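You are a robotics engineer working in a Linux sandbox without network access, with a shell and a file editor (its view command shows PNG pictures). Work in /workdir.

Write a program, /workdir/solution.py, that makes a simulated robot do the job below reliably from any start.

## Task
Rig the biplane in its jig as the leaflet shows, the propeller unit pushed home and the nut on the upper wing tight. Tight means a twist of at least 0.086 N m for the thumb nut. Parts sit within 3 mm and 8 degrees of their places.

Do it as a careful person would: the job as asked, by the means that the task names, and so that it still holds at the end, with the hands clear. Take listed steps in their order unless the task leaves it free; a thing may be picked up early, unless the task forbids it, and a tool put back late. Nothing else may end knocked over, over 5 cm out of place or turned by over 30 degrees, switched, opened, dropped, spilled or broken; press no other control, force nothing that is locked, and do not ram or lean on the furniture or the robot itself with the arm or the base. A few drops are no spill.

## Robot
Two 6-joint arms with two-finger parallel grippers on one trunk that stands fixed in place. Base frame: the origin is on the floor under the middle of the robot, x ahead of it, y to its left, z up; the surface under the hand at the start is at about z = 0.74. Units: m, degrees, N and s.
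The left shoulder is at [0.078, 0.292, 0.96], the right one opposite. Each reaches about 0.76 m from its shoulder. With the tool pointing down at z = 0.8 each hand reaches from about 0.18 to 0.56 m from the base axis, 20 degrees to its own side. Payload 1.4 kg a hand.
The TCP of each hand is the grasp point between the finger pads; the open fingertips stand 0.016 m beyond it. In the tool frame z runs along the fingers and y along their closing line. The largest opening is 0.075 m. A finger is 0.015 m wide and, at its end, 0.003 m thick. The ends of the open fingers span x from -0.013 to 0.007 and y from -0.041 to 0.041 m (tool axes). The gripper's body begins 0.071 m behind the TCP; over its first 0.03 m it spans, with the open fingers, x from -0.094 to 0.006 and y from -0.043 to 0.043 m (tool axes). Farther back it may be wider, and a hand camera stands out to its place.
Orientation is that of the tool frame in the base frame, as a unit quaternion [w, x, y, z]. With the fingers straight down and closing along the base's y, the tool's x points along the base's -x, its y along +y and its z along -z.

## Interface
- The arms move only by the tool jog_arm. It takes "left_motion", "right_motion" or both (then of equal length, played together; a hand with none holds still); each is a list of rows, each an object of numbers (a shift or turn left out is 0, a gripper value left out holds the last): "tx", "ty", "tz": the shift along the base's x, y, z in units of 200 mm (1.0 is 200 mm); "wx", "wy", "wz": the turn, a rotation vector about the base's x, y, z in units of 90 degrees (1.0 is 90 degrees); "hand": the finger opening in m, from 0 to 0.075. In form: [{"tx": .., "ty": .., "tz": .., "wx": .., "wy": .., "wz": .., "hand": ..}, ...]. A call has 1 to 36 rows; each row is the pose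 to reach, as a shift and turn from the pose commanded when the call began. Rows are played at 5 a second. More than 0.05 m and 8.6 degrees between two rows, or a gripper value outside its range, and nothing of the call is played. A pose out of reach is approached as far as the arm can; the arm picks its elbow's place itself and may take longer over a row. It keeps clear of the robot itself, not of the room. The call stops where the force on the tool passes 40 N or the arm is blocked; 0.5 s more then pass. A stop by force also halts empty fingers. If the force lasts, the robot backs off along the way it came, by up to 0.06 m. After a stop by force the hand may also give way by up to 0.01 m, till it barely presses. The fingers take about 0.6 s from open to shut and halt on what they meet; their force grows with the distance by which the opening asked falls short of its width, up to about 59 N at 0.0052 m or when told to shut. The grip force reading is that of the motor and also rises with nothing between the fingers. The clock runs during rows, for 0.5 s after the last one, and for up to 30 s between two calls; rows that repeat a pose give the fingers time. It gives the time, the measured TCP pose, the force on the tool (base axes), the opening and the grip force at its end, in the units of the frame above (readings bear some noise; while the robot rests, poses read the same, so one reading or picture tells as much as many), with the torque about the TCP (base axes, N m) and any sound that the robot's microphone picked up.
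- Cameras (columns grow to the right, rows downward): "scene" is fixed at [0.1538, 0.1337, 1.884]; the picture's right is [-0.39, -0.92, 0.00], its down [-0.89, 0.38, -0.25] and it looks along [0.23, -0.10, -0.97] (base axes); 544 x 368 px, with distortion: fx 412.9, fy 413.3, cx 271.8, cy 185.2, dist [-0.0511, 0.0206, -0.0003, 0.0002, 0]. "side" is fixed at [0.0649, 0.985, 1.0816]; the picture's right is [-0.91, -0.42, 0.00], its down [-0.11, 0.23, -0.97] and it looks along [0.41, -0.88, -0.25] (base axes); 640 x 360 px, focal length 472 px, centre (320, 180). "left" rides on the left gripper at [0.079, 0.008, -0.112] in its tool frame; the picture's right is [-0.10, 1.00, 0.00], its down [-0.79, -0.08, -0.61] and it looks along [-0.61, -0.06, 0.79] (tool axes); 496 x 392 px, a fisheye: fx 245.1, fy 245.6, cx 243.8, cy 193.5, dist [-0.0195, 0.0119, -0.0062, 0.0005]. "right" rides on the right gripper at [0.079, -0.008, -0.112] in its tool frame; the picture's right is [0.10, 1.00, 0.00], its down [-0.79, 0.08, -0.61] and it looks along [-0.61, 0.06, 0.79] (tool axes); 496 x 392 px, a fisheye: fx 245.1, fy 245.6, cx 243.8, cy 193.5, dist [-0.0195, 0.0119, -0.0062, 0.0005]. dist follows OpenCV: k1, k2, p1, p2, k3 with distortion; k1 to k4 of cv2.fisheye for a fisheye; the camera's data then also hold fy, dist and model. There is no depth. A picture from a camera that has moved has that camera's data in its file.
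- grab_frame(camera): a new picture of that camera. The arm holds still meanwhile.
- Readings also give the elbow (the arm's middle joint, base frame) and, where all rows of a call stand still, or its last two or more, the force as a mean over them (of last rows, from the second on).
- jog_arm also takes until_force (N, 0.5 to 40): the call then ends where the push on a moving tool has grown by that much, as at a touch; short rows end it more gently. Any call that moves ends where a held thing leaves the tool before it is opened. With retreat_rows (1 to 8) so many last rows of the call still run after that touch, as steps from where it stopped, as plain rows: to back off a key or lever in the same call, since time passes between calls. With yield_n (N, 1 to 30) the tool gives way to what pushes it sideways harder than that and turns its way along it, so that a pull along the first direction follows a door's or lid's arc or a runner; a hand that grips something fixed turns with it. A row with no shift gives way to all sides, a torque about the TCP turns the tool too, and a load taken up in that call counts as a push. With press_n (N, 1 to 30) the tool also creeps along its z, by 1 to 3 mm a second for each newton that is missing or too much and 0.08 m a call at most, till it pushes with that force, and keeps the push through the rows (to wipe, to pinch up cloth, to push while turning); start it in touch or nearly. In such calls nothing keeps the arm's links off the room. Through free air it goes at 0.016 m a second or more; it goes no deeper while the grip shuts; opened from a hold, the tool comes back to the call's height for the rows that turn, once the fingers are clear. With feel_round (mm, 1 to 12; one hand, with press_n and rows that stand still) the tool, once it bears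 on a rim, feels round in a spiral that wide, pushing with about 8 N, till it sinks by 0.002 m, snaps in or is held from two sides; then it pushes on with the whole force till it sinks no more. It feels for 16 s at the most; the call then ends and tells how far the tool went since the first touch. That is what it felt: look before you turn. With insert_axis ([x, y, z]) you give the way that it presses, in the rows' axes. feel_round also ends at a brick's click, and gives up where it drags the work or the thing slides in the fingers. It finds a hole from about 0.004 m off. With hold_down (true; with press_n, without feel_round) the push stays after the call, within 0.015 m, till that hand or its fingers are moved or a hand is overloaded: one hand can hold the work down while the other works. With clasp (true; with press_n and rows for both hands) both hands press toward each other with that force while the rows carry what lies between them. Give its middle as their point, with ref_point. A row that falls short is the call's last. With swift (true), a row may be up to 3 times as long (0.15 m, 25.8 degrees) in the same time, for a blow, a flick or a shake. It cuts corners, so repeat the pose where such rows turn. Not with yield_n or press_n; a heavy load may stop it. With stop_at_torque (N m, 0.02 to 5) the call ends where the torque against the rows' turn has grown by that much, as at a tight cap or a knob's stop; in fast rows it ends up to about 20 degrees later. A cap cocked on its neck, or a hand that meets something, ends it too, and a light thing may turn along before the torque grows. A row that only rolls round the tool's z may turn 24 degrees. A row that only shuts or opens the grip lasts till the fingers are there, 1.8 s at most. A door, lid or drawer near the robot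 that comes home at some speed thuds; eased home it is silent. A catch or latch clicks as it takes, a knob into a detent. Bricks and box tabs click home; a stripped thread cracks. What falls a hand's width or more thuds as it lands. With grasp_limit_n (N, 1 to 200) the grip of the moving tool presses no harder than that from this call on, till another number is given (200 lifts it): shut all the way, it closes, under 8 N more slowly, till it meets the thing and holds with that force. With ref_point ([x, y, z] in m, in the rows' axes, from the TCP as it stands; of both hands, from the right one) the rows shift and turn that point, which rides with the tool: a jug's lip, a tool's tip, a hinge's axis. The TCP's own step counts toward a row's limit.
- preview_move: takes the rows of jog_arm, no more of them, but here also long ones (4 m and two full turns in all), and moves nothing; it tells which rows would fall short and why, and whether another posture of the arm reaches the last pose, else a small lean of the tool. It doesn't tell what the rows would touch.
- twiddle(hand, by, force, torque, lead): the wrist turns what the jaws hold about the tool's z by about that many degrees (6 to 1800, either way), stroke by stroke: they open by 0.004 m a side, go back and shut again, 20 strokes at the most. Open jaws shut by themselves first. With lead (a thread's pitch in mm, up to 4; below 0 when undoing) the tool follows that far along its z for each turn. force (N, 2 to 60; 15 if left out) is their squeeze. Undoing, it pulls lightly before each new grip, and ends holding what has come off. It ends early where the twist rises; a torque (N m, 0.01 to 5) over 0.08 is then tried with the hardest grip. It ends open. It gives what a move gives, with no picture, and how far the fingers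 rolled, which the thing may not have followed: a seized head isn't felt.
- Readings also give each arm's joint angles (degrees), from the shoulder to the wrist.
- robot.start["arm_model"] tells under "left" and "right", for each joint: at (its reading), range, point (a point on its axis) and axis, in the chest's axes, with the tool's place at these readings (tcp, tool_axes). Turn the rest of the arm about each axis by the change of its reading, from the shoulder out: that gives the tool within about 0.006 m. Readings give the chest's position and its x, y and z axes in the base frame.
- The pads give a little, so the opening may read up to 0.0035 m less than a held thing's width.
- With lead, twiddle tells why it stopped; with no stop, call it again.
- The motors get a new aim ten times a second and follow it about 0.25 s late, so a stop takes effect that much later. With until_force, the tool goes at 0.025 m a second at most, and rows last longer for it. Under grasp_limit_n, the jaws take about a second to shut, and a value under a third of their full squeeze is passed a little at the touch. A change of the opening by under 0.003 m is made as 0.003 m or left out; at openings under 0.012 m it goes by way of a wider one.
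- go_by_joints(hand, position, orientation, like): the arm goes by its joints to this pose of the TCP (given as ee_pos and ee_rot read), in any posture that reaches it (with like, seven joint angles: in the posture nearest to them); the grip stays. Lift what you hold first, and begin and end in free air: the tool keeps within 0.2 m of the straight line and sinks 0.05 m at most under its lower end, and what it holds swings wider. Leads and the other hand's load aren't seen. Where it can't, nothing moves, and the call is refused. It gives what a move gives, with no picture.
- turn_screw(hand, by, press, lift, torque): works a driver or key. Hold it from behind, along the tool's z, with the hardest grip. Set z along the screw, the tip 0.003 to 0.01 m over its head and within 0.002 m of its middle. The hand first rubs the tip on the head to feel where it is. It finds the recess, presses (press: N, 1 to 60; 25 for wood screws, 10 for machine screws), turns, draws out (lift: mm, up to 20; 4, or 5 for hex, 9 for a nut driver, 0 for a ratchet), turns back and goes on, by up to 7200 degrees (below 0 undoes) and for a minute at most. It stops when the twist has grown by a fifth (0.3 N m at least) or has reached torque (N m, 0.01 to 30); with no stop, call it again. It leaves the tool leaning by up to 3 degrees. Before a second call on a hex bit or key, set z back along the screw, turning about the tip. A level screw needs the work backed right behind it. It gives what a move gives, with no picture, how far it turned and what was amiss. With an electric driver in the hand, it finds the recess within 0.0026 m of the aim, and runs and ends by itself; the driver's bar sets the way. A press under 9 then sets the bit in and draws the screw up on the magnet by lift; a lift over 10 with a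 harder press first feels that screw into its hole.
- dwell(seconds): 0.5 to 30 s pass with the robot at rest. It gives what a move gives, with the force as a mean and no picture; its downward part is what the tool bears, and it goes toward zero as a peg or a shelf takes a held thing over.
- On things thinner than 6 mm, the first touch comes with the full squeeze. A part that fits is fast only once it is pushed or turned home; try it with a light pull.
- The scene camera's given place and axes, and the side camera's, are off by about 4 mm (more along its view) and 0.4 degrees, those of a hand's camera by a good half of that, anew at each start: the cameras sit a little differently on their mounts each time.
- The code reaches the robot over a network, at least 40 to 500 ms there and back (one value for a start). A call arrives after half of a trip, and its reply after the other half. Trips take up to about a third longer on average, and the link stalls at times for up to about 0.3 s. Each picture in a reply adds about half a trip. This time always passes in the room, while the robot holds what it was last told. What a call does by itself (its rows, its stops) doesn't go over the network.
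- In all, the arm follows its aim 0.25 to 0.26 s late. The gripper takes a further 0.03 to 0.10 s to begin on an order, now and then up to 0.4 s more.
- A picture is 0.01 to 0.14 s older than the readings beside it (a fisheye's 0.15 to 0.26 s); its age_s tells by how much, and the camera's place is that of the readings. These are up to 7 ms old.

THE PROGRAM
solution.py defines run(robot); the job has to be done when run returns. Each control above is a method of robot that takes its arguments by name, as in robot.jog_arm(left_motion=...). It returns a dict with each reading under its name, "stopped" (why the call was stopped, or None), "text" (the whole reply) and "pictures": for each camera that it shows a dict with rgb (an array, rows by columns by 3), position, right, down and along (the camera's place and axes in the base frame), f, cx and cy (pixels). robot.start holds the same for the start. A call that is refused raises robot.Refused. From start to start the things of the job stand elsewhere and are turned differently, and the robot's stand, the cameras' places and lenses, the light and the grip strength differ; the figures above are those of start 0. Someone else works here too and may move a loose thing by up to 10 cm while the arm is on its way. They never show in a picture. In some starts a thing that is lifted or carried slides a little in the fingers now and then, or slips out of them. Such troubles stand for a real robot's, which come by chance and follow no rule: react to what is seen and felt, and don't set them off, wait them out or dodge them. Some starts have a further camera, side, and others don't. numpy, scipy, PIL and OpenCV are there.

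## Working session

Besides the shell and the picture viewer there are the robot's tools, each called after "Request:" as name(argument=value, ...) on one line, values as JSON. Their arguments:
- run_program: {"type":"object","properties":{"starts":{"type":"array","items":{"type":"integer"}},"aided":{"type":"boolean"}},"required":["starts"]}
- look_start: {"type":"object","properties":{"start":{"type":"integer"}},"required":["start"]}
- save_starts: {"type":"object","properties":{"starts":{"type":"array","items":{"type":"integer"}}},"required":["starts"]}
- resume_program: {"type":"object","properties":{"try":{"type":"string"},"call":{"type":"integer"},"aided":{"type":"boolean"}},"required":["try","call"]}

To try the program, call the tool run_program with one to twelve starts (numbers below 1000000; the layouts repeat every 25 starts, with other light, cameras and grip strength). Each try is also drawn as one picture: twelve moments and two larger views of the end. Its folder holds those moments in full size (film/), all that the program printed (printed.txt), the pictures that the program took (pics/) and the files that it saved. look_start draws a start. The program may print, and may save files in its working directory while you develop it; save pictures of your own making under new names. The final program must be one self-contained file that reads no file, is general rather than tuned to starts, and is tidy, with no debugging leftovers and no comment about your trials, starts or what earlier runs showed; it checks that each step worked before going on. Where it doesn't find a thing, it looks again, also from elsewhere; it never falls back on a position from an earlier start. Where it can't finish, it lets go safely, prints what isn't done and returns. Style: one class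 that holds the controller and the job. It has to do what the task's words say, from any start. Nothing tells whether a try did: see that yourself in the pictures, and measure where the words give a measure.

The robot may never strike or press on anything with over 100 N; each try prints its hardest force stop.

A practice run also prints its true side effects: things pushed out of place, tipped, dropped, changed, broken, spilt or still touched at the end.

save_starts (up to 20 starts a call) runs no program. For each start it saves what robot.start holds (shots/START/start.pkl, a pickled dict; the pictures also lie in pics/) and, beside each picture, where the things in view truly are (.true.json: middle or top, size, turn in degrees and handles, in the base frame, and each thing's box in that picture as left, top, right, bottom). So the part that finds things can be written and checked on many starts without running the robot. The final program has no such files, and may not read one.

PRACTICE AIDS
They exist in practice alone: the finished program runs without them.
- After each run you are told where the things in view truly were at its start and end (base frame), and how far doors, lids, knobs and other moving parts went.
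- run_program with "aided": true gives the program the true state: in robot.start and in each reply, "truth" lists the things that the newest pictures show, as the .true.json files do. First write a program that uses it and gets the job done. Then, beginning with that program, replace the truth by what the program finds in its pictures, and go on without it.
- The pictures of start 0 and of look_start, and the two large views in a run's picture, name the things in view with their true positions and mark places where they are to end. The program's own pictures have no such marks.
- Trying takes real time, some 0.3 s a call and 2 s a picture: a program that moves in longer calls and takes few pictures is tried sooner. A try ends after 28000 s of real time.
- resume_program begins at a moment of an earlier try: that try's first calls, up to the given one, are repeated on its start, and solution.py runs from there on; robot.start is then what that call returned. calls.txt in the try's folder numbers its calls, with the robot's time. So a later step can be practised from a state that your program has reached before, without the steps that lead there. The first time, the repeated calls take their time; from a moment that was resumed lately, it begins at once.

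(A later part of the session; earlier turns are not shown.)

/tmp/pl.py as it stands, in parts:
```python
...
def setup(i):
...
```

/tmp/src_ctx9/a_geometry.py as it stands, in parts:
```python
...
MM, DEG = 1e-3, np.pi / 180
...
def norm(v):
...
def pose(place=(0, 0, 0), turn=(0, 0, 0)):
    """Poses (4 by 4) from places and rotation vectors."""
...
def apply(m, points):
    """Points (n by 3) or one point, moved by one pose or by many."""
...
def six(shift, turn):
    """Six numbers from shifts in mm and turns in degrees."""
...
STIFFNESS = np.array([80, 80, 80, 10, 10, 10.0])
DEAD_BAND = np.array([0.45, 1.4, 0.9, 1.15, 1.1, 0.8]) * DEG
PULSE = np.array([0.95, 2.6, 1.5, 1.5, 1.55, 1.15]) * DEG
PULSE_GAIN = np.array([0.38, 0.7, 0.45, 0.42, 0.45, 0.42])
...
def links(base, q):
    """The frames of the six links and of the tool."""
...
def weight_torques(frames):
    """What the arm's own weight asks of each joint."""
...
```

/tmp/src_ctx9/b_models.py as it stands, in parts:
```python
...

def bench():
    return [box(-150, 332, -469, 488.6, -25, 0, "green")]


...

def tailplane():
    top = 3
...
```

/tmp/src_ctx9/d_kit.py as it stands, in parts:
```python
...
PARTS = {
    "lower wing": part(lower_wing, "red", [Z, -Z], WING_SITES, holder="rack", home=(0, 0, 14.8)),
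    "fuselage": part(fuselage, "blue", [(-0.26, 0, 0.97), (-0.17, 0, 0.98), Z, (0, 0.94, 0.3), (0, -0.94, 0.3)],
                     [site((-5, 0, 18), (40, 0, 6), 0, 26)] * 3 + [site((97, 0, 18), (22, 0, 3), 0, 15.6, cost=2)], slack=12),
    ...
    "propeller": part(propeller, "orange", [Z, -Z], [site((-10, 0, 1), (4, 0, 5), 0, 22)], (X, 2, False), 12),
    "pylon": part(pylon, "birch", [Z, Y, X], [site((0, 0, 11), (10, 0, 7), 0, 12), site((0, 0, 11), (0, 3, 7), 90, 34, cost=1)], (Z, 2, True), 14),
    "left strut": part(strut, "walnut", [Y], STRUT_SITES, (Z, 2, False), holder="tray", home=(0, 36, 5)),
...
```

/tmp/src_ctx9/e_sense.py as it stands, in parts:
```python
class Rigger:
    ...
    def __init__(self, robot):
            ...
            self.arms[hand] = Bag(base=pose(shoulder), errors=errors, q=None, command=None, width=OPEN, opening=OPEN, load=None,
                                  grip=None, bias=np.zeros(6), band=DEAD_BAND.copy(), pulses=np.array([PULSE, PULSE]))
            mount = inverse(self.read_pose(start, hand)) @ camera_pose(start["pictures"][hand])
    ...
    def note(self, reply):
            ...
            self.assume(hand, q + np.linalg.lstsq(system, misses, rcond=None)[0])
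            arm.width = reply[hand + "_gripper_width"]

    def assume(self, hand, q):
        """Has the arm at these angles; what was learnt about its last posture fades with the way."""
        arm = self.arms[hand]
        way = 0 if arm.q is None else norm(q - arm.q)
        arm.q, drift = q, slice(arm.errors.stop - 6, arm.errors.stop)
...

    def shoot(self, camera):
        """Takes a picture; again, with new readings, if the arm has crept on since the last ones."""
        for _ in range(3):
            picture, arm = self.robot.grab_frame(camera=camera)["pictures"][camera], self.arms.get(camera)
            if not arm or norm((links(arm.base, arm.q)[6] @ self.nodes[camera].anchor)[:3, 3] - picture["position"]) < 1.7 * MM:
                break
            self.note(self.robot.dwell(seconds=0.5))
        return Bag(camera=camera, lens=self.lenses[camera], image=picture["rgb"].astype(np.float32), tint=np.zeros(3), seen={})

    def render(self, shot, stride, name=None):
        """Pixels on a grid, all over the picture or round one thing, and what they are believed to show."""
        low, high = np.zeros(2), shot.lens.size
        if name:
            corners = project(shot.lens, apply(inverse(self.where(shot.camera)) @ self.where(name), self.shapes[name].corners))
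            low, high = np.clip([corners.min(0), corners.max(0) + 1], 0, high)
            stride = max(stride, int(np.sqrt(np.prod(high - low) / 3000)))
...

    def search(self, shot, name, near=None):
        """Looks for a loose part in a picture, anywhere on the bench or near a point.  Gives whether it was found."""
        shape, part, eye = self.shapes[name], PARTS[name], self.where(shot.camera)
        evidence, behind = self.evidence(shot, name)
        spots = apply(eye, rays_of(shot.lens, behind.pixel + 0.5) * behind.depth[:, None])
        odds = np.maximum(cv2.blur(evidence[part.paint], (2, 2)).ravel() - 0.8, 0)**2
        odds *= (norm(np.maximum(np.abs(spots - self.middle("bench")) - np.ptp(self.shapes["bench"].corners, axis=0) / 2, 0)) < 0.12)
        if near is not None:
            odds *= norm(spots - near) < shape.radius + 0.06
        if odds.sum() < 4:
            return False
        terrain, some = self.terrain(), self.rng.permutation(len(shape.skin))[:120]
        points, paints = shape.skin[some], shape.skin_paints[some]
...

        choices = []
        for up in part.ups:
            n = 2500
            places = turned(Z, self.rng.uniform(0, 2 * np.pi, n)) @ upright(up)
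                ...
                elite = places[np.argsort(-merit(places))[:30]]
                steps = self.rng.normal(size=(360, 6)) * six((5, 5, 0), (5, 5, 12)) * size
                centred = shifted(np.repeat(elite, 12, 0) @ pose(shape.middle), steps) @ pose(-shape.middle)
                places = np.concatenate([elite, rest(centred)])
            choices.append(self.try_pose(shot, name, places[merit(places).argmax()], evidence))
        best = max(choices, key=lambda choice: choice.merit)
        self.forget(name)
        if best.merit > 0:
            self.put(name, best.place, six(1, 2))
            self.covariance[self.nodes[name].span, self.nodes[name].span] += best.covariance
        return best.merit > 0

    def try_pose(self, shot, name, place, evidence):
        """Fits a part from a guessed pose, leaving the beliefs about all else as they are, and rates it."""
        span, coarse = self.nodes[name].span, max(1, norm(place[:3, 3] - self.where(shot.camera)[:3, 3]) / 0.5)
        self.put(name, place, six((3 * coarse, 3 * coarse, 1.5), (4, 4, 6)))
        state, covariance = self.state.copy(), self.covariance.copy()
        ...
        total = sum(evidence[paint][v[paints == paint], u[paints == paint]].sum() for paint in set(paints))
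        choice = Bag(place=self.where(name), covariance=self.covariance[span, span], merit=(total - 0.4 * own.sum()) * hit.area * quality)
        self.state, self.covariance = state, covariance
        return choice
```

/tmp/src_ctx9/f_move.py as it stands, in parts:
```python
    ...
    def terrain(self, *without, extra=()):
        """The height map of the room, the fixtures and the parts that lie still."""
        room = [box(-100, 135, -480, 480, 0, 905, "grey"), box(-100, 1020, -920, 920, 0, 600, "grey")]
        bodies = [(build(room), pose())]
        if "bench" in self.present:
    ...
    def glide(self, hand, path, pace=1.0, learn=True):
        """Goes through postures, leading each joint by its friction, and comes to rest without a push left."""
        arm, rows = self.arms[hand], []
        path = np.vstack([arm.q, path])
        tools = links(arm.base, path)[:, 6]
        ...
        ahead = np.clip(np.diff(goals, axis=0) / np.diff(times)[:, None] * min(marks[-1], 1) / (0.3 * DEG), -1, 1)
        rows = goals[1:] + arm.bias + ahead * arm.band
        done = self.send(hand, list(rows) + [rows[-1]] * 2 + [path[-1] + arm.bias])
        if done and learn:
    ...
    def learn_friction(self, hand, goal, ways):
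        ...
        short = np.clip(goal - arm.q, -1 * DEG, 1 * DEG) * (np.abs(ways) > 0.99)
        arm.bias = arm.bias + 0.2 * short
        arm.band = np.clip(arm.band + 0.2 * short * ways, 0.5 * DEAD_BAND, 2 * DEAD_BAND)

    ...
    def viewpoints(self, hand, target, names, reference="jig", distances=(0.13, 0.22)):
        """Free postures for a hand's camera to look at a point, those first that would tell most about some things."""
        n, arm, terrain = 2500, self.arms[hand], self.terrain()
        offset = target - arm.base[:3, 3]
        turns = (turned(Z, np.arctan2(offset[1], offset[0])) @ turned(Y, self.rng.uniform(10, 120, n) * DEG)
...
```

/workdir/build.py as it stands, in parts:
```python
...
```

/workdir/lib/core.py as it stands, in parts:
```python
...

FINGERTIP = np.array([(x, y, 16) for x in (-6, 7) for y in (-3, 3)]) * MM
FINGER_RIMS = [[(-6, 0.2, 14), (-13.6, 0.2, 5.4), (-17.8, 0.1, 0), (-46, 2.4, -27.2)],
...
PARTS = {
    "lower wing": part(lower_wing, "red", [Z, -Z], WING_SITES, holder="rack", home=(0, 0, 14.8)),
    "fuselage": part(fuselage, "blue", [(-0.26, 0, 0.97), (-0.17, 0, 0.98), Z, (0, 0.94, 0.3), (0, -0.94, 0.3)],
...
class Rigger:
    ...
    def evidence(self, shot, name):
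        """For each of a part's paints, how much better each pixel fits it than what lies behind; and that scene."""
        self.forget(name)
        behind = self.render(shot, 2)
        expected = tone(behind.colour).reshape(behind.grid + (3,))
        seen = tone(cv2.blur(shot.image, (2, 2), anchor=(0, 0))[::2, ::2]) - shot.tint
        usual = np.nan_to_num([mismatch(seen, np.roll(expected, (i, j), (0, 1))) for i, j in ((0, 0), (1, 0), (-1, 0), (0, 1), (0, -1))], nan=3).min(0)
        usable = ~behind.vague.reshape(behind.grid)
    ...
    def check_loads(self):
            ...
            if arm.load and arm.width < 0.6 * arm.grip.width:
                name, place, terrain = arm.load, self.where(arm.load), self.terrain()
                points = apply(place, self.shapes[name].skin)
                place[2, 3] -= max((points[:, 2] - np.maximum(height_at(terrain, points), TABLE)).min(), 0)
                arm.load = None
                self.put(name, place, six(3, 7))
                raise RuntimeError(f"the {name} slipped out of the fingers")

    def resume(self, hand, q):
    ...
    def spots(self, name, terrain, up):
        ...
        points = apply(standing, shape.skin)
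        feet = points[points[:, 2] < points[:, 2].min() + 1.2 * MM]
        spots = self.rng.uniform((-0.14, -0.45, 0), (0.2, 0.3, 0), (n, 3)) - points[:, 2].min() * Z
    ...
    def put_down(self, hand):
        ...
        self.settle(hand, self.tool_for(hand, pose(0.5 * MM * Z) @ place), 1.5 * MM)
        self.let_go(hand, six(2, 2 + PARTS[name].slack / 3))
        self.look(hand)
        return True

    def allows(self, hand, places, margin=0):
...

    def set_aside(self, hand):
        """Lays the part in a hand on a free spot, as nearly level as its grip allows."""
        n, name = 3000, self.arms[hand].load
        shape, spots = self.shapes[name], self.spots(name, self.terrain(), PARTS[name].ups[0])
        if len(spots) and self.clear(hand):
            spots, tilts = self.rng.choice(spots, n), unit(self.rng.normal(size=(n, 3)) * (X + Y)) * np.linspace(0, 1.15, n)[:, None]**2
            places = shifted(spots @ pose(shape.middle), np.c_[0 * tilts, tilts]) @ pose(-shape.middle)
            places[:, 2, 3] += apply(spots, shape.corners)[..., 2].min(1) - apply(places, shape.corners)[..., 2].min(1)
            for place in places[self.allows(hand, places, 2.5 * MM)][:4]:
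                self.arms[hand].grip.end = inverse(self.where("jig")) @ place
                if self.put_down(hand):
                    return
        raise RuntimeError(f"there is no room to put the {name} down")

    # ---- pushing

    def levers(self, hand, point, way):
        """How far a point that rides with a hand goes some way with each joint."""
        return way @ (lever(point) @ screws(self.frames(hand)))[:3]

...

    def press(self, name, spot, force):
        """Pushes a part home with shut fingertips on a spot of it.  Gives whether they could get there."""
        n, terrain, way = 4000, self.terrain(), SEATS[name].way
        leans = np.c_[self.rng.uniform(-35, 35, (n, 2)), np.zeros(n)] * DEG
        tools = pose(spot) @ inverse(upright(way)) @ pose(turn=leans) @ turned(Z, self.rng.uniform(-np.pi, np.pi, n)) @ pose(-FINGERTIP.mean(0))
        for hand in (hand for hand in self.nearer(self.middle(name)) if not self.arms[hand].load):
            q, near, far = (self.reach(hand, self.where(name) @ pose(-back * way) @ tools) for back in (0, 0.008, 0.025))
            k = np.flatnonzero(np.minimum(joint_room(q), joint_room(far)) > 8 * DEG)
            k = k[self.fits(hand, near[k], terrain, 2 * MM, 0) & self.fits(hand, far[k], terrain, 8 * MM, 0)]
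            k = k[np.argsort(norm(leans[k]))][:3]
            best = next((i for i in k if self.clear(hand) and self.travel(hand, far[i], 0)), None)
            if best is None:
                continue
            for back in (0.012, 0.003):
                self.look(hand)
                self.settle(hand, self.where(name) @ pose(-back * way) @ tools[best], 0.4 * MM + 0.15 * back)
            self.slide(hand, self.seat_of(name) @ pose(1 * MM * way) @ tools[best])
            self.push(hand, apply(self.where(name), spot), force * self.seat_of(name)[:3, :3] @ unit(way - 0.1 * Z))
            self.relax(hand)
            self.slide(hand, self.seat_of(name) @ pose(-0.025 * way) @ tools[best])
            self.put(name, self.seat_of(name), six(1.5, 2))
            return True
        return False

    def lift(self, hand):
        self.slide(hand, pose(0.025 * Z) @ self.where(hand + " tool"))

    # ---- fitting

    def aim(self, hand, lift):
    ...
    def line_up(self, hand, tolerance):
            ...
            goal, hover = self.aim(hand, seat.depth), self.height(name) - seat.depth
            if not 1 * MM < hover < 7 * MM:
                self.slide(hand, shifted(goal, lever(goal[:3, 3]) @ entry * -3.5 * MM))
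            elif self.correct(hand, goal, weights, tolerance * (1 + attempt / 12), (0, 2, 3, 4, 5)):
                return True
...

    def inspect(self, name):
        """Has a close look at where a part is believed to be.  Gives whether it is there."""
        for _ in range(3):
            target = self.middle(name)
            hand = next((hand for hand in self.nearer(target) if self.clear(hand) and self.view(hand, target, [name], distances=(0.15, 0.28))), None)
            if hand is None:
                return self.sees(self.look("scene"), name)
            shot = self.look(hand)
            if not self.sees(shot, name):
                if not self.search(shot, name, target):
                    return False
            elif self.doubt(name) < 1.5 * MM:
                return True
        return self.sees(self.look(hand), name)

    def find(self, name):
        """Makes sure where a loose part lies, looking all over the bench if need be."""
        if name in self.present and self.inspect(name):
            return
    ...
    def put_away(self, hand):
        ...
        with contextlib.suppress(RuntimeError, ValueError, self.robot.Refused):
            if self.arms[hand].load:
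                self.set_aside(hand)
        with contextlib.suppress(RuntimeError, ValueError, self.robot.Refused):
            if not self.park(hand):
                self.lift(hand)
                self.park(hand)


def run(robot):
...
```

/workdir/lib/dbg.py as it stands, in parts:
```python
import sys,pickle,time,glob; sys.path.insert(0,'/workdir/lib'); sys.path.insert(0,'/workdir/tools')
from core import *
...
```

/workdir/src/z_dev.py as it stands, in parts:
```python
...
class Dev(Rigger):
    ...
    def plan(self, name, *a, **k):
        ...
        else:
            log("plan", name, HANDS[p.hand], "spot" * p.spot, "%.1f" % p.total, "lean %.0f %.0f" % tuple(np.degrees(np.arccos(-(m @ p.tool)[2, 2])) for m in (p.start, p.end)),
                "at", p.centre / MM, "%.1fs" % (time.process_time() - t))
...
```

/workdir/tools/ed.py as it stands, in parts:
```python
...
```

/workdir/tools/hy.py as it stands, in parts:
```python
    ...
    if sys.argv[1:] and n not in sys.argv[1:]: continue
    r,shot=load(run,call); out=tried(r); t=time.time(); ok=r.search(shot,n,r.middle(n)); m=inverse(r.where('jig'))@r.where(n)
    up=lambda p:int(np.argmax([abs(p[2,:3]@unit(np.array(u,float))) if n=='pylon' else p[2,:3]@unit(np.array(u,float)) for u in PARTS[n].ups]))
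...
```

```bash
cd /workdir && cat > /tmp/e1.py <<'E'
import sys; sys.path.insert(0,'/workdir/tools')
from ed import *
# friction by load
sub('a_geometry.py','DEAD_BAND = np.array([0.45, 1.4, 0.9, 1.15, 1.1, 0.8]) * DEG\n',
 '''# The middle and the half width of the band in which a command doesn't move a joint, and how they grow with each N m of load.
FRICTION = np.array([[0, 0, 0, 0, 0, 0], [0.6, 0.62, 0.7, 1.4, 1.25, 0.9]]) * DEG
LOAD_FRICTION = np.array([[0, -0.028, -0.03, 0, 0, 0], [0, 0.108, 0.07, 0, 0, 0]]) * DEG
''')
sub('e_sense.py','''grip=None, bias=np.zeros(6), band=DEAD_BAND.copy(), pulses=np.array([PULSE, PULSE]))''','''grip=None, friction=FRICTION.copy(), pulses=np.array([PULSE, PULSE]), offset=np.zeros(3))''')
sub('e_sense.py','''            arm.width = reply[hand + "_gripper_width"]
''','''            arm.width, (arm.bias, arm.band) = reply[hand + "_gripper_width"], self.friction(hand, arm.q)

    def friction(self, hand, q):
        """The middles and half widths of the joints' dead bands at postures."""
        torques = np.abs(weight_torques(links(np.eye(4), q)))
        return [own + growth * torques for own, growth in zip(self.arms[hand].friction, LOAD_FRICTION)]
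''')
sub('f_move.py','''        rows = goals[1:] + arm.bias + ahead * arm.band
        done = self.send(hand, list(rows) + [rows[-1]] * 2 + [path[-1] + arm.bias])''','''        bias, band = self.friction(hand, goals[1:])
        rows = goals[1:] + bias + ahead * band
        done = self.send(hand, list(rows) + [rows[-1]] * 2 + [path[-1] + bias[-1]])''')
sub('f_move.py','''        arm, rows = self.arms[hand], []
        path = np.vstack([arm.q, path])''','''        arm = self.arms[hand]
        path = np.vstack([arm.q, path])''')
sub('f_move.py','''        arm.bias = arm.bias + 0.2 * short
        arm.band = np.clip(arm.band + 0.2 * short * ways, 0.5 * DEAD_BAND, 2 * DEAD_BAND)''','''        arm.friction = np.clip(arm.friction + 0.12 * np.array([short, short * ways]), FRICTION - 0.5 * DEG, FRICTION + 0.8 * DEG)''')
# pictures
cut('e_sense.py','    def shoot(self, camera):','        return Bag(camera=camera, lens','''    def shoot(self, camera):
        """Takes a picture; again, with new readings, if the arm has crept on since the last ones."""
        arm = self.arms.get(camera)
        for _ in range(3):
            picture = self.robot.grab_frame(camera=camera)["pictures"][camera]
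            if not arm:
                break
            before, offset = arm.q, (links(arm.base, arm.q)[6] @ self.nodes[camera].anchor)[:3, 3] - picture["position"]
            if norm(offset - arm.offset) < 1.5 * MM:
                break
            self.note(self.robot.dwell(seconds=0.5))
            if norm(arm.q - before) < 0.2 * DEG:
                arm.offset = offset
                break
''')
# body
sub('f_move.py','''        room = [box(-100, 135, -480, 480, 0, 905, "grey"), box(-100, 1020, -920, 920, 0, 600, "grey")]
        bodies = [(build(room), pose())]''','''        bodies = [(build(room()), pose())]''')
sub('b_models.py','def bench():','''def room():
    """The robot's stand, mast and shoulders, with the berth that its controller gives them, and a floor for the hands."""
    return [box(-100, 168, -480, 480, 0, 930, "grey"), box(-100, 65, -65, 65, 0, 1900, "grey"), box(-100, 1020, -920, 920, 0, 600, "grey")] + [
        rod(60, k * 300, 72, 0, 1060, "grey") for k in BOTH]


def bench():''')
# kit
sub('d_kit.py','[(-0.26, 0, 0.97), (-0.17, 0, 0.98), Z,','[(-0.203, 0, 0.979), Z,')
sub('d_kit.py','''site((0, 0, 11), (0, 3, 7), 90, 34, cost=1)], (Z, 2, True), 14),''','''site((0, 0, 11), (0, 3, 7), 90, 34, cost=1),
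                                              site((0, 0, 11), (8, 2, 0), 0, 22, cost=1, roll=90)], (Z, 2, True), 14),''')
# search
cut('e_sense.py','    def search(self, shot, name, near=None):','        spots = apply(eye, rays_of','''    def search(self, shot, name, near=None):
        """Looks for a loose part in a picture, anywhere on the bench or near a point, in all the ways that it can lie.
        Gives whether it was found."""
        shape, part, eye = self.shapes[name], PARTS[name], self.where(shot.camera)
        believed = [self.where(name)] * self.sees(shot, name)
        evidence, behind = self.evidence(shot, name)
''')
sub('e_sense.py','''        if odds.sum() < 4:
            return False
''','''        if odds.sum() < 4 and not believed:
            return False
''')
sub('e_sense.py','''        choices = []
        for up in part.ups:
            n = 2500''','''        choices = [self.try_pose(shot, name, place, evidence, 2) for place in believed]
        for up, tilt in itertools.product(part.ups, (0, 5)) if odds.sum() >= 4 else ():
            n = 2500''')
sub('e_sense.py','six((5, 5, 0), (5, 5, 12)) * size','six((5, 5, 0), (tilt, tilt, 12)) * size')
sub('e_sense.py','''            choices.append(self.try_pose(shot, name, places[merit(places).argmax()], evidence))
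        best = max(choices, key=lambda choice: choice.merit)
''','''            choices.append(self.try_pose(shot, name, places[merit(places).argmax()], evidence, 1 + 0.6 * tilt))
        best = max(choices, key=lambda choice: choice.merit)
''')
sub('e_sense.py','''            self.covariance[self.nodes[name].span, self.nodes[name].span] += best.covariance
''','''            self.covariance[self.nodes[name].span, self.nodes[name].span] += best.covariance
            self.fit(shot, [name], 1)
''') if 0 else None
sub('e_sense.py','''    def try_pose(self, shot, name, place, evidence):
        """Fits a part from a guessed pose, leaving the beliefs about all else as they are, and rates it."""''','''    def try_pose(self, shot, name, place, evidence, tilt):
        """Fits a part from a guessed pose, leaving the beliefs about all else as they are, and rates it.
        Upright poses count for more, and so do those that are given less leave to tilt."""''')
sub('e_sense.py','six((3 * coarse, 3 * coarse, 1.5), (4, 4, 6))','six((3 * coarse, 3 * coarse, 0.4 * tilt), (tilt, tilt, 6))')
sub('e_sense.py','''        choice = Bag(place=self.where(name), covariance=self.covariance[span, span], merit=(total - 0.4 * own.sum()) * hit.area * quality)
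''','''        odds = (1 if place[2, 2] > 0.8 else 0.8) * (1 - 0.04 * tilt)
        choice = Bag(place=self.where(name), covariance=self.covariance[span, span], merit=(total - 0.4 * own.sum()) * hit.area * quality * odds)
''')
E
python3 /tmp/e1.py && python3 build.py && export OMP_NUM_THREADS=1 OPENBLAS_NUM_THREADS=1 && sed -i "s/r,shot=load(run,call); out=tried(r)/r,shot=load(run,call); r.rng=np.random.default_rng(int(time.time())); out=tried(r)/" tools/hy.py && python3 tools/hy.py
```

```text
Traceback (most recent call last):
  File "/workdir/tools/hy.py", line 16, in <module>
    r,shot=load(run,call); r.rng=np.random.default_rng(int(time.time())); out=tried(r); t=time.time(); ok=r.search(shot,n,r.middle(n)); m=inverse(r.where('jig'))@r.where(n)
                                                                                                          ~~~~~~~~^^^^^^^^^^^^^^^^^^^^
  File "/workdir/lib/core.py", line 1123, in search
    believed = [self.where(name)] * self.sees(shot, name)
               ~~~~~~~~~~~~~~~~~~~^~~~~~~~~~~~~~~~~~~~~~~
TypeError: can't multiply sequence by non-int of type 'numpy.bool'
```

```bash
cd /workdir && python3 - <<'E'
import sys; sys.path.insert(0,'/workdir/tools')
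from ed import *
sub('e_sense.py','believed = [self.where(name)] * self.sees(shot, name)','believed = [self.where(name)] if self.sees(shot, name) else []')
E
python3 build.py && export OMP_NUM_THREADS=1 OPENBLAS_NUM_THREADS=1 && python3 tools/hy.py
```

```text
start27 62 pylon OK  2:1252 0:2099 0:1573 1:467 1:217 2:822 2:1023 [ 172.3  -280.98   11.03] [-89.48  -0.21  -0.01] 1.0s
start27 49 pylon OK  2:204 0:470 0:297 1:227 1:266 2:88 2:113 [ 172.05 -279.47   11.15] [58.35  0.89  0.05] 1.0s
start27 64 nut OK  2:312 0:488 0:439 1:189 1:194 2:335 2:287 [-100.07  -71.69    6.44] [30.68  0.12  0.05] 0.9s
start27 67 nut OK  2:542 0:664 0:577 1:199 1:211 2:470 2:466 [-100.36  -72.8     6.56] [-72.44   0.     0.03] 0.9s
start27 56 propeller BAD 1:3459 0:4504 0:3926 1:3595 1:3123 [  -7.77 -366.35   15.75] [-1.69 -0.16  0.23] 1.0s
start30 75 pylon OK  1:576 0:2071 0:1812 1:441 1:357 2:730 2:1013 [ 149.13 -436.1    11.33] [-122.18    0.15    0.68] 1.0s
start30 100 pylon OK  1:1229 0:4319 0:1902 1:1299 1:957 2:863 2:847 [ 248.2  -441.59   11.29] [-126.13   -0.28    0.41] 1.1s
start30 126 pylon OK  0:1804 0:2014 0:1510 1:3339 1:3032 2:1830 2:1010 [  19.   -323.89   11.3 ] [177.34   0.01  89.8 ] 1.1s
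start30 750 pylon OK  0:981 0:816 0:666 1:1821 1:1706 2:759 2:728 [  19.53 -323.99   11.17] [176.91   0.09  89.69] 1.1s
start30 752 pylon OK  0:1367 0:896 0:547 1:2932 1:2558 2:173 2:198 [  19.49 -323.97   10.98] [176.6   -0.29  90.52] 1.1s
start30 754 pylon OK  0:1397 0:197 0:494 1:2070 1:1766 2:3 2:-4 [  21.64 -323.6    10.88] [-1.91  0.88 90.13] 1.2s
start30 779 pylon OK  1:2754 0:812 0:1564 1:2898 1:2508 2:69 2:884 [  32.1  -317.87   11.06] [-1.69  0.02 90.28] 1.1s
start30 816 pylon OK  1:1794 0:360 0:823 1:1854 1:937 2:43 2:8 [  32.42 -318.03   10.99] [-2.25  0.92 89.32] 1.2s
start30 133 nut OK  0:566 0:588 0:484 1:237 1:183 2:430 2:383 [ 185.38 -382.75    6.77] [-89.74   0.08   0.09] 0.9s
start30 750 nut OK  0:298 0:318 0:269 1:225 1:152 2:247 2:206 [ 183.62 -383.3     7.22] [-55.96  -0.13  -0.  ] 0.9s
start30 73 propeller OK  0:3289 0:3438 0:3004 1:2744 1:2418 [ -54.52 -364.99   30.9 ] [-0.02  0.08  0.11] 1.1s
start28 33 pylon OK  2:843 0:3054 0:2670 1:1326 1:1534 2:1562 2:1352 [-137.17  -23.67   11.1 ] [-97.74   0.14   0.46] 1.2s
start28 33 nut OK  0:839 0:834 0:777 1:463 1:253 2:560 2:529 [-108.72 -130.85    6.51] [172.36  -0.64  -1.02] 1.0s
start28 28 fuselage OK  0:14399 0:6610 0:13176 1:2841 0:13248 2:1041 2:547 3:1538 3:2846 [  4.82 -17.03  39.41] [-24.06  10.09   8.09] 2.3s
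start27 27 fuselage OK  0:9430 0:9969 0:8622 1:2927 0:8628 2:1074 2:989 3:452 3:-898 [ -63.03 -249.85   34.39] [176.69  11.94  -4.15] 2.2s
start31 27 fuselage OK  0:10570 0:8608 0:9685 1:3979 0:8903 2:478 2:2547 3:1793 3:2111 [ 112.68 -193.99   34.28] [-64.81  13.06   8.22] 2.2s
```

```bash
cd /workdir && export OMP_NUM_THREADS=1 OPENBLAS_NUM_THREADS=1 && cat > tools/sc.py <<'E'
"""sc.py starts.. : scene search against truth"""
import sys; sys.path.insert(0,'/workdir/lib')
from dbg import *
from truths import truth
for i in map(int,sys.argv[1:]):
    r=Rigger(Still(i)); shot=r.find_bench(); tr=truth(i); f=tr['tail fin']['centre']; J=np.array([f[0]-.077,f[1]+.401,.74]); o=[]
    for n,k in(('fuselage','fuselage'),('propeller','propeller unit'),('pylon','wing pylon'),('nut','thumb nut')):
        if not r.search(shot,n): o.append(n[:3]+' MISSED'); continue
        m=inverse(r.where('jig'))@r.where(n); d=apply(m,r.shapes[n].middle)-(tr[k]['centre']-J); t=np.degrees(np.arccos(np.clip(m[2,2],-1,1)))
        dy=(ypr(m)[0]-tr[k]['yaw']-90+90)%180-90 if n!='fuselage' else (ypr(m)[0]-tr[k]['yaw']-90+180)%360-180
        o.append('%s %2.0f t%3.0f/%2.0f y%3.0f'%(n[:3],norm(d)/MM,t,tr[k]['tilt'],dy*(n!='nut')))
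    print('%2d'%i,' | '.join(o),flush=True)
E
cp lib/core.py /tmp/core_a.py; (python3 tools/sc.py $(seq 0 13) > /tmp/sc1.txt 2>&1 &) ; (python3 tools/sc.py $(seq 14 27) > /tmp/sc2.txt 2>&1 &); sleep 3
cat > /tmp/e2.py <<'E'
import sys; sys.path.insert(0,'/workdir/tools')
from ed import *
cut('g_hold.py','    def set_aside(self, hand):','    # ---- pushing','''    def set_aside(self, hand):
        """Lays the part in a hand on a free spot, as nearly level as its grip allows."""
        n, name = 3000, self.arms[hand].load
        shape, terrain = self.shapes[name], self.terrain()
        self.clear(hand)
        for up in sorted(PARTS[name].ups, key=lambda up: -self.where(name)[2, :3] @ up):
            spots = self.spots(name, terrain, up)
            if not len(spots):
                continue
            spots, tilts = self.rng.choice(spots, n), unit(self.rng.normal(size=(n, 3)) * (X + Y)) * np.linspace(0, 1.15, n)[:, None]**2
            places = shifted(spots @ pose(shape.middle), np.c_[0 * tilts, tilts]) @ pose(-shape.middle)
            places[:, 2, 3] += apply(spots, shape.corners)[..., 2].min(1) - apply(places, shape.corners)[..., 2].min(1)
            for place in places[self.allows(hand, places, 2.5 * MM)][:4]:
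                self.arms[hand].grip.end = inverse(self.where("jig")) @ place
                if self.put_down(hand):
                    return
        raise RuntimeError(f"there is no room to put the {name} down")

''')
sub('g_hold.py','''        self.let_go(hand, six(2, 2 + PARTS[name].slack / 3))
        self.look(hand)
''','''        self.let_go(hand, six(2, 2 + PARTS[name].slack / 3))
        self.look(hand)
        self.unsure.add(name)
''')
sub('g_hold.py','''        feet = points[points[:, 2] < points[:, 2].min() + 1.2 * MM]''','''        feet = points[points[:, 2] < points[:, 2].min() + 1.5 * MM]''')
cut('g_hold.py','    def press(self, name, spot, force):','    def lift(self, hand):','''    def press(self, name, spot, force):
        """Pushes a part home at a spot of it, with the tips or the back of shut fingers.  Gives whether they could get there."""
        n, terrain, way = 9000, self.terrain(), SEATS[name].way
        faces, leans = self.rng.integers(len(FINGER_FACES), size=n), np.c_[self.rng.uniform(-1, 1, (n, 2)), np.zeros(n)]
        touches, limits = np.array([upright(normal) @ pose(np.multiply(place, -MM)) for place, normal, _ in FINGER_FACES]), np.array([face[2] for face in FINGER_FACES])
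        tools = (pose(spot) @ inverse(upright(way)) @ pose(turn=leans * limits[faces, None] * DEG)
                 @ turned(Z, self.rng.uniform(-np.pi, np.pi, n)) @ touches[faces])
        for hand in (hand for hand in self.nearer(self.middle(name)) if not self.arms[hand].load):
            q, near, far = (self.reach(hand, self.where(name) @ pose(-back * way) @ tools) for back in (0, 0.007, 0.018))
            k = np.flatnonzero(np.minimum(joint_room(q), joint_room(far)) > 6 * DEG)
            k = k[self.fits(hand, near[k], terrain, 2 * MM, 0) & self.fits(hand, far[k], terrain, 7 * MM, 0)]
            k = k[np.argsort(norm(leans[k]) + 1.5 * (faces[k] > 0))][:4]
            best = next((i for i in k if self.clear(hand) and self.travel(hand, far[i], 0)), None)
            if best is None:
                continue
            log("press", hand, faces[best], leans[best], q[best] / DEG)
            for back in (0.012, 0.003):
                self.look(hand)
                self.settle(hand, self.where(name) @ pose(-back * way) @ tools[best], 0.4 * MM + 0.15 * back)
            self.slide(hand, self.seat_of(name) @ pose(1 * MM * way) @ tools[best])
            point, heading = apply(self.where(name), spot), self.seat_of(name)[:3, :3] @ unit(way - 0.1 * Z)
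            self.push(hand, point, min(force, 0.03 / (self.levers(hand, point, heading)**2 / STIFFNESS).sum()) * heading)
            self.relax(hand)
            self.slide(hand, self.seat_of(name) @ pose(-0.018 * way) @ tools[best])
            self.put(name, self.seat_of(name), six(1.5, 2))
            return True
        return False

''')
sub('b_models.py','FINGERTIP = ','''# Where shut fingers can push: a place (mm), its normal and how far (degrees) that may be from the push.
FINGER_FACES = [((0.5, 0, 16), Z, 35)] + [((-2, k * 4.2, 8), (0, k * 0.985, 0.17), 7) for k in BOTH]
FINGERTIP = ''')
sub('g_hold.py','''            if not 1 * MM < hover < 7 * MM:
                self.slide(hand, shifted(goal, lever(goal[:3, 3]) @ entry * -3.5 * MM))
''','''            if seat.way[2] and 7.5 * MM < hover < 17 * MM:
                self.swing(hand, self.mouth(name), hover - 6.5 * MM, 0)
                self.relax(hand)
            elif not 1 * MM < hover < 7.5 * MM:
                self.slide(hand, shifted(goal, lever(goal[:3, 3]) @ entry * -MM * (10 if seat.way[2] and hover > 5 * MM else 4.5)))
''')
sub('f_move.py','''                name, place, terrain = arm.load, self.where(arm.load), self.terrain()
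                points = apply(place, self.shapes[name].skin)
                place[2, 3] -= max((points[:, 2] - np.maximum(height_at(terrain, points), TABLE)).min(), 0)
                arm.load = None
                self.put(name, place, six(3, 7))
                raise RuntimeError(f"the {name} slipped out of the fingers")
''','''                name, place = arm.load, pose(-self.clearance(arm.load) * Z) @ self.where(arm.load)
                arm.load = None
                self.put(name, place, six(3, 7))
                self.unsure.add(name)
                raise RuntimeError(f"the {name} slipped out of the fingers")

    def clearance(self, name):
        """How far a part in a hand is above what lies below it."""
        points = apply(self.where(name), self.shapes[name].skin)
        return max((points[:, 2] - np.maximum(height_at(self.terrain(), points), TABLE)).min(), 0)
''')
cut('h_job.py','    def inspect(self, name):','    def find(self, name):','''    def inspect(self, name):
        """Has a close look at where a part is believed to be.  Gives whether it is there."""
        for attempt in range(3):
            target = self.middle(name)
            hand = next((hand for hand in self.nearer(target) if self.clear(hand) and self.view(hand, target, [name], distances=(0.15, 0.28))), None)
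            if hand is None:
                return self.sees(self.look("scene"), name)
            shot = self.look(hand)
            if not self.sees(shot, name) or name in self.unsure and name not in self.fitted and not attempt:
                if not self.search(shot, name, target):
                    return False
                if (self.fit(shot, [name], 0.4) or 0) < 0.4 or norm(self.middle(name) - target) > 0.03:
                    continue
            if self.doubt(name) < 1.5 * MM:
                return True
        return self.sees(self.look(hand), name)

''')
sub('h_job.py','''        self.forget(name)
        for hand in HANDS:
            self.park(hand)
''','''        self.forget(name)
        self.unsure.add(name)
        for hand in HANDS:
            self.park(hand)
''')
sub('h_job.py','''            if self.arms[hand].load:
                self.set_aside(hand)
        with contextlib.suppress(RuntimeError, ValueError, self.robot.Refused):
''','''            if self.arms[hand].load:
                self.set_aside(hand)
        with contextlib.suppress(RuntimeError, ValueError, self.robot.Refused):
            if self.arms[hand].load:
                self.slide(hand, pose((2 * MM - self.clearance(self.arms[hand].load)) * Z) @ self.where(hand + " tool"))
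                self.let_go(hand, six(3, 7))
        with contextlib.suppress(RuntimeError, ValueError, self.robot.Refused):
''')
E
python3 /tmp/e2.py; sleep 150; cat /tmp/sc1.txt /tmp/sc2.txt
```

```text
 0 fus  3 t 11/10 y  1 | pro  1 t  0/ 0 y  1 | pyl  2 t  0/ 0 y  7 | nut  1 t  0/ 0 y -0
 1 fus  1 t 11/ 9 y -0 | pro  2 t  0/ 0 y  1 | pyl  0 t  0/ 0 y  7 | nut MISSED
 2 fus  1 t 12/13 y -3 | pro  2 t  0/ 0 y  1 | pyl  4 t  0/ 0 y  9 | nut  1 t  0/ 0 y -0
 3 fus  3 t 17/13 y  3 | pro  1 t  0/ 0 y -0 | pyl  7 t 90/ 0 y 54 | nut  1 t  0/ 0 y  0
 4 fus  6 t 12/ 9 y  0 | pro  1 t  0/ 0 y  1 | pyl  1 t 90/90 y 86 | nut  3 t 15/ 0 y -0
 5 fus  3 t 12/14 y -0 | pro  1 t  0/ 0 y  1 | pyl  6 t 90/ 0 y-19 | nut  1 t  0/ 0 y  0
 6 fus  3 t 15/15 y  3 | pro  1 t  0/ 0 y  1 | pyl  2 t  0/ 0 y -3 | nut  2 t  0/ 0 y -0
 7 fus MISSED | pro  1 t  0/ 0 y  0 | pyl  7 t 90/ 0 y 18 | nut MISSED
 8 fus  3 t 70/14 y  2 | pro  0 t  0/ 0 y  0 | pyl 222 t102/ 0 y 70 | nut MISSED
 9 fus  3 t 12/15 y -3 | pro  1 t  0/ 0 y  1 | pyl 168 t 90/ 0 y 53 | nut  2 t  0/ 0 y  0
10 fus  5 t 12/12 y -0 | pro MISSED | pyl  1 t  0/ 0 y  5 | nut  1 t  0/ 0 y -0
11 fus  6 t 11/ 9 y -1 | pro  1 t  0/ 0 y  0 | pyl  7 t 90/ 0 y-11 | nut  3 t 90/90 y  0
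12 fus  1 t  0/ 1 y  1 | pro  1 t  0/ 0 y  0 | pyl 323 t 90/ 0 y-39 | nut MISSED
13 fus  3 t 12/14 y  1 | pro  1 t  0/ 0 y  1 | pyl  3 t  0/ 0 y  5 | nut  1 t  0/ 0 y  0
14 fus 114 t 67/14 y-102 | pro  1 t  0/ 0 y  0 | pyl 345 t 90/ 0 y-28 | nut  4 t180/90 y -0
15 fus  1 t 11/12 y -0 | pro  2 t 13/26 y  0 | pyl  1 t  8/ 0 y  0 | nut  1 t  0/ 0 y -0
16 fus MISSED | pro  1 t  0/ 0 y  0 | pyl  2 t  0/ 0 y  4 | nut  1 t  0/ 0 y -0
17 fus 16 t  0/12 y  3 | pro  2 t  0/ 0 y  1 | pyl  6 t 90/ 0 y-75 | nut MISSED
18 fus  8 t 12/13 y -1 | pro  1 t  0/ 0 y  0 | pyl 752 t  0/ 0 y-24 | nut  1 t  0/ 0 y -0
19 fus  5 t 12/12 y  0 | pro  2 t  0/ 0 y -4 | pyl 83 t 90/ 0 y 79 | nut  1 t  0/ 0 y  0
20 fus 100 t  7/14 y-95 | pro  1 t  0/ 0 y  0 | pyl  1 t  0/ 0 y  1 | nut  1 t  0/ 0 y  0
21 fus  2 t  0/ 1 y  0 | pro MISSED | pyl  6 t 90/ 0 y-63 | nut  1 t  0/ 0 y -0
22 fus  4 t 16/15 y -1 | pro  0 t  0/ 0 y  1 | pyl 359 t 87/ 0 y 46 | nut  1 t  0/ 0 y  0
23 fus  6 t  1/ 3 y  0 | pro  1 t  0/ 0 y  1 | pyl  1 t  0/ 0 y  3 | nut  0 t  1/ 0 y  0
24 fus  1 t 12/12 y  0 | pro  1 t  0/ 0 y  0 | pyl  2 t  0/ 0 y  1 | nut  1 t  0/ 0 y  0
25 fus  3 t 11/10 y  0 | pro  1 t  0/ 0 y  0 | pyl  1 t  0/ 0 y  4 | nut  1 t  0/ 0 y -0
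26 fus  1 t 11/ 9 y -0 | pro  1 t  0/ 0 y  0 | pyl  1 t  0/ 0 y -5 | nut MISSED
27 fus  1 t 12/13 y -2 | pro  2 t  0/ 0 y  1 | pyl  2 t  0/ 0 y -0 | nut  1 t  0/ 0 y -0
```

```bash
cd /workdir && export OMP_NUM_THREADS=1 OPENBLAS_NUM_THREADS=1 && python3 - <<'E'
import sys; sys.path.insert(0,'/workdir/tools')
from ed import *
sub('f_move.py','''        n, arm, terrain = 2500, self.arms[hand], self.terrain()
''','''        unknown = [] if "fuselage" in self.present else [(build([box(-150, 330, -460, 300, 0, 100, "grey")]), self.where("bench"))]
        n, arm, terrain = 2500, self.arms[hand], self.terrain(extra=unknown)
''')
E
python3 build.py; (python3 tools/pl.py $(seq 0 12) > /tmp/pl1.txt 2>&1 &) ; python3 tools/pl.py $(seq 13 24) > /tmp/pl2.txt 2>&1; sleep 20; cat /tmp/pl1.txt /tmp/pl2.txt
```

```text
0 early fus r>SPOT 4 L13|low l 1 L11|fus l 1 L41|tai l 9 L31|fin r 5 L58|pro r 2 L20|pyl l 1 L7|lef r 2 L67|rig r 0 L18|upp l 1 L4|nut r 2 L32 18s
1 early fus r>SPOT 3 L8|low l 1 L12|fus r 0 L9|tai l 5 L34|fin r 1 L32|pro r 2 L16|pyl l 4 L0|lef r 0 L24|rig r 0 L3|upp l 0 L4|nut r 1 L3 17s
2 early fus r>SPOT 3 L19|low l 1 L12|fus r 0 L10|tai l>SPOT 7 L5|tai r 3 L53|fin r 0 L29|pro r 2 L16|pyl r 2 L27|lef r 0 L13|rig r 0 L9|upp l 1 L21|nut r 1 L3 21s
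3 early fus l>SPOT 3 L13|low l 0 L6|fus l 1 L23|tai l>SPOT 7 L1|tai l 4 L7|fin r 5 L57|pro r 2 L22|pyl l 1 L1|lef r 2 L68|rig r 0 L18|upp l 0 L2|nut l 1 L3 18s
4 early fus r>SPOT 3 L4|early pyl r>SPOT 51 L16|low l 1 L7|fus r 0 L17|tai l 6 L47|fin r 0 L17|pro r 2 L17|pyl r 4 L66|lef r 0 L5|rig r 0 L7|upp l 1 L8|nut r 4 L4 24s
5 early fus l>SPOT 3 L22|low l 1 L1|fus r 0 L21|tai l 5 L8|fin r 1 L50|pro r 2 L22|pyl r 2 L36|lef r 2 L60|rig r 0 L5|upp l 1 L10|nut r 2 L20 19s
6 early fus r>SPOT 3 L2|low l 1 L10|fus r 0 L18|tai l>SPOT 10 L18|tai l 6 L53|fin r 1 L41|pro r 2 L25|pyl r 1 L26|lef r 1 L37|rig r 0 L11|upp l 1 L11|nut r 2 L37 20s
7 early fus r>SPOT 3 L28|low l 1 L25|fus r 0 L8|tai l 5 L49|fin r 0 L21|pro r 2 L16|pyl r 0 L17|lef r 0 L7|rig r 0 L2|upp l 1 L7|nut r 5 L57 17s
8 early fus l>SPOT 5 L64|low l 1 L23|fus l 1 L35|tai l 10 L44|fin r 1 L41|pro r 2 L24|pyl r 1 L17|lef r 1 L36|rig r 0 L9|upp l 1 L7|nut r 1 L15 18s
9 early fus r>SPOT 3 L39|low l 1 L2|fus r 0 L24|tai l>SPOT 7 L17|tai r 4 L53|fin r 1 L33|pro r 2 L23|pyl r 1 L28|lef r 0 L23|rig r 0 L5|upp l 1 L4|nut r 1 L15 18s
10 early fus l>SPOT 3 L5|low l 1 L5|fus l 1 L7|tai l 5 L22|fin r 1 L40|pro r 2 L19|pyl r 3 L51|lef r 1 L42|rig r 0 L3|upp l 0 L3|nut r 2 L24 21s
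11 early fus r>SPOT 3 L19|low l 0 L0|fus r 0 L3|tai l 5 L31|fin r 1 L30|pro r 2 L17|pyl r 3 L54|lef r 0 L25|rig r 0 L6|upp l 1 L6|nut r 7 L80 27s
12 early fus r>SPOT 3 L26|low l 1 L3|fus r 0 L4|tai l>SPOT 7 L6|tai r 4 L55|fin r 1 L37|pro r 2 L23|pyl r 1 L37|lef r 0 L22|rig r 0 L10|upp l 1 L3|nut r 1 L1 22s
13 early fus r>SPOT 2 L7|low l 1 L3|fus r 0 L20|tai l>SPOT 8 L3|tai l 5 L44|fin r 1 L41|pro r 2 L23|pyl r 1 L39|lef r 1 L34|rig r 0 L4|upp l 1 L3|nut r 3 L55 18s
14 early fus r>SPOT 3 L25|early nut r>SPOT 50 L3|low l 1 L14|fus r 0 L9|tai l>SPOT 6 L4|tai r 4 L57|fin r 1 L33|pro r 2 L13|pyl r 3 L51|lef r 0 L23|rig r 0 L11|upp l 1 L22|nut r 2 L76 29s
15 low l 1 L13|fus r 1 L50|tai l>SPOT 7 L5|tai l 4 L16|fin r 1 L49|pro r 2 L23|pyl l 1 L22|lef r 1 L49|rig r 0 L11|upp l 0 L4|nut r 2 L22 15s
16 low l 1 L17|fus r 1 L8|tai l>SPOT 46 L6|tai l>SPOT 43 L8|tai l>SPOT 43 L5|fin r 1 L45|pro r 2 L20|pyl r 1 L18|lef r 1 L37|rig r 0 L17|upp l 1 L21|nut r 1 L15 18s
17 low l 1 L3|fus r 0 L13|tai l>SPOT 8 L9|tai l 4 L46|fin r 1 L42|pro r 2 L18|pyl r 1 L19|lef r 1 L34|rig r 0 L5|upp l 1 L13|nut r 2 L16 16s
18 early fus r>SPOT 3 L13|low l 1 L20|fus r 1 L30|tai l 5 L14|fin r 1 L52|pro r 2 L23|pyl r 2 L31|lef r 2 L60|rig r 0 L3|upp l 0 L1|nut l 3 L47 17s
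19 early fus r>SPOT 3 L9|low l 1 L2|fus r 0 L15|tai l 5 L27|fin r 1 L40|pro r 2 L17|pyl r 0 L15|lef r 1 L41|rig r 0 L6|upp l 0 L3|nut r 1 L13 16s
20 early fus r>SPOT 3 L27|low r 1 L21|fus r 1 L29|tai l>SPOT 7 L5|tai r 3 L51|fin r 0 L28|pro r 2 L19|pyl r 4 L49|lef r 0 L13|rig r 0 L8|upp l 1 L19|nut r 1 L4 22s
21 early fus r>SPOT 3 L30|low l 1 L10|fus r 0 L3|tai l>SPOT 7 L1|tai r 3 L52|fin r 0 L28|pro r 2 L26|pyl r 1 L22|lef r 0 L13|rig r 0 L9|upp l 1 L16|nut r 2 L22 20s
22 low l 1 L1|fus r>SPOT 4 L59|fus l 0 L18|tai l>SPOT 7 L1|tai r 4 L53|fin r 1 L36|pro r 2 L16|pyl r 0 L10|lef r 0 L23|rig r 0 L6|upp l 1 L16|nut r 3 L47 30s
23 early fus r>SPOT 3 L11|low l 1 L19|fus r 0 L3|tai l>SPOT 6 L9|tai r 4 L42|fin r 0 L31|pro r 2 L29|pyl r 3 L42|lef r 0 L13|rig r 0 L14|upp l 1 L15|nut r 1 L10 21s
24 early fus r>SPOT 3 L14|early pyl r>SPOT 4 L11|low l 0 L6|fus r 1 L27|tai l>SPOT 9 L4|tai l 3 L12|fin r 2 L60|pro r 2 L20|pyl l 1 L14|lef r 2 L68|rig r 0 L15|upp l 0 L4|nut r 2 L33 29s
```

```bash
cd /workdir && export OMP_NUM_THREADS=1 OPENBLAS_NUM_THREADS=1 && grep -n "def tailplane" -A10 src/b_models.py; grep -n "def rack" -A8 src/b_models.py; cat > /tmp/t16.py <<'E'
import sys; sys.path.insert(0,'/workdir/tools')
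from pl import *
r=setup(16)
for n in ('lower wing','fuselage'): r.put(n,r.seat_of(n),six(1,1)); r.fitted.append(n)
S=r.seat_of('tailplane'); print(S[:3,3],r.where('right base')[:3,3])
rng=np.random.default_rng(0); n=60000
for slant,slack,ys in ((18,3,32),(18,0,32),(22,3,36),(18,8,36),(25,5,36),(30,0,36)):
    y=rng.uniform(-ys,ys,n); t=rng.uniform(-1,1,n)*(slant+slack)*DEG; lean=rng.uniform(-100,100,n)*DEG; fl=rng.integers(2,size=n)
    T=S@pose(np.c_[0*y,y*MM,0*y+1.5*MM])@turned(Y,t)@turned(Z,(90+180*fl)*DEG)@turned(Y,np.pi+lean)@pose((0,0,-.009))
    for h in HANDS:
        q=r.reach(h,T); q2=r.reach(h,pose(.012*Z)@T); base=r.where(h+' base')
        m=inverse(base)@T; w=m[:,:3,3]-TOOL[0]*m[:,:3,2]-TOOL[1]*m[:,:3,0]; pitch=q[:,1:4].sum(1)
        d=np.hypot(np.hypot(w[:,0],w[:,1])-.02-WRIST*np.cos(pitch),w[:,2]+WRIST*np.sin(pitch))
        other=np.minimum(q-JOINT_LOW,JOINT_HIGH-q)[:,[0,1,3,4,5]].min(1)/DEG; ok=(other>2)&(T[:,2,2]<-.15)
        i=np.flatnonzero(ok)[d[ok].argmin()]; print(slant,slack,h,'reach needed %.0f'%(d[i]/MM),'lean %.0f'%(lean[i]/DEG),q[i]/DEG)
E
python3 /tmp/t16.py
```

```text
116:def tailplane():
117-    top = 3
118-    return [prism(mirrored([(-19, 16.3), (-12.2, 46), (-2.2, 54), (11.8, 54), (19, 46)]), 0, top, "red"),
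119-            mark(oblong(0, 0, 6.4, 1.6), top, "hole")] + [mark(oblong(k * 13, 0, 1.6, 1.6), top, "hole") for k in BOTH]
120-
121-
122-def fuselage():
123-    nose, kink, waist, boom, end, wide, slim, top, belly, deck, under = -57.9, -42.5, 38, 72.3, 135, 13, 7.7, 28, -4.9, 24.4, 10.2
124-    notch, lip, tail, axle, low, track = 26.2, 27.8, 116, -44, -23, 32
125-    sides = [[(nose, 0), (waist, 0), (waist, top), (kink, top), (nose, 25.9)],
126-             [(nose, 0), (nose, -3.2), (kink, belly), (-lip, belly), (-notch, -3), (-notch, 0)],
68:def rack():
69-    x0, x1, plate = -32.8, 201.3, 4.9
70-    return [box(x0, x1, -69.8, 69.8, 0, plate, "grey")] + [box(x0, x1, k * 32, k * 40, plate, 14.7, "grey") for k in BOTH]
71-
72-
73-def stand():
74-    plate, x0, x1, wide, top = 4.7, -26.8, -18.8, 22, 43.6
75-    solids = [box(-90.8, 79.1, -46, 46, 0, plate, "grey"), box(x0, x1, -wide, wide, plate, top, "grey"),
76-              box(54.1, 60, -16, 16, plate, 58.4, "grey")]
[ 0.63 -0.03  0.81] [ 0.06 -0.3   0.96]
18 3 left reach needed 478 lean -75 [-15.3   70.54 -33.    -4.98 -65.64  53.72]
18 3 right reach needed 471 lean -61 [ 11.3   62.93 -29.75  17.7   56.1  -71.  ]
18 0 left reach needed 483 lean -78 [-14.51  72.91 -36.07  -6.1  -69.03  48.6 ]
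18 0 right reach needed 477 lean -80 [  9.1   71.36 -32.64  -2.71  75.14 -54.72]
22 3 left reach needed 470 lean -67 [-16.88  65.84 -28.82   0.56 -56.86  61.42]
22 3 right reach needed 460 lean -59 [ 11.91  59.98 -23.74  12.12  52.86 -72.06]
18 8 left reach needed 468 lean -68 [-16.51  65.71 -27.52  -1.66 -57.84  61.5 ]
18 8 right reach needed 456 lean -54 [ 12.96  58.05 -21.88  12.46  47.6  -72.7 ]
25 5 left reach needed 459 lean -64 [-17.77  62.86 -23.1   -3.41 -52.3   64.47]
25 5 right reach needed 443 lean -50 [ 14.32  54.99 -16.08   7.23  41.61 -73.42]
30 0 left reach needed 458 lean -64 [-17.66  62.6  -22.79  -3.17 -52.06  64.79]
30 0 right reach needed 444 lean -50 [ 14.04  54.95 -16.14   7.67  41.81 -73.66]
```

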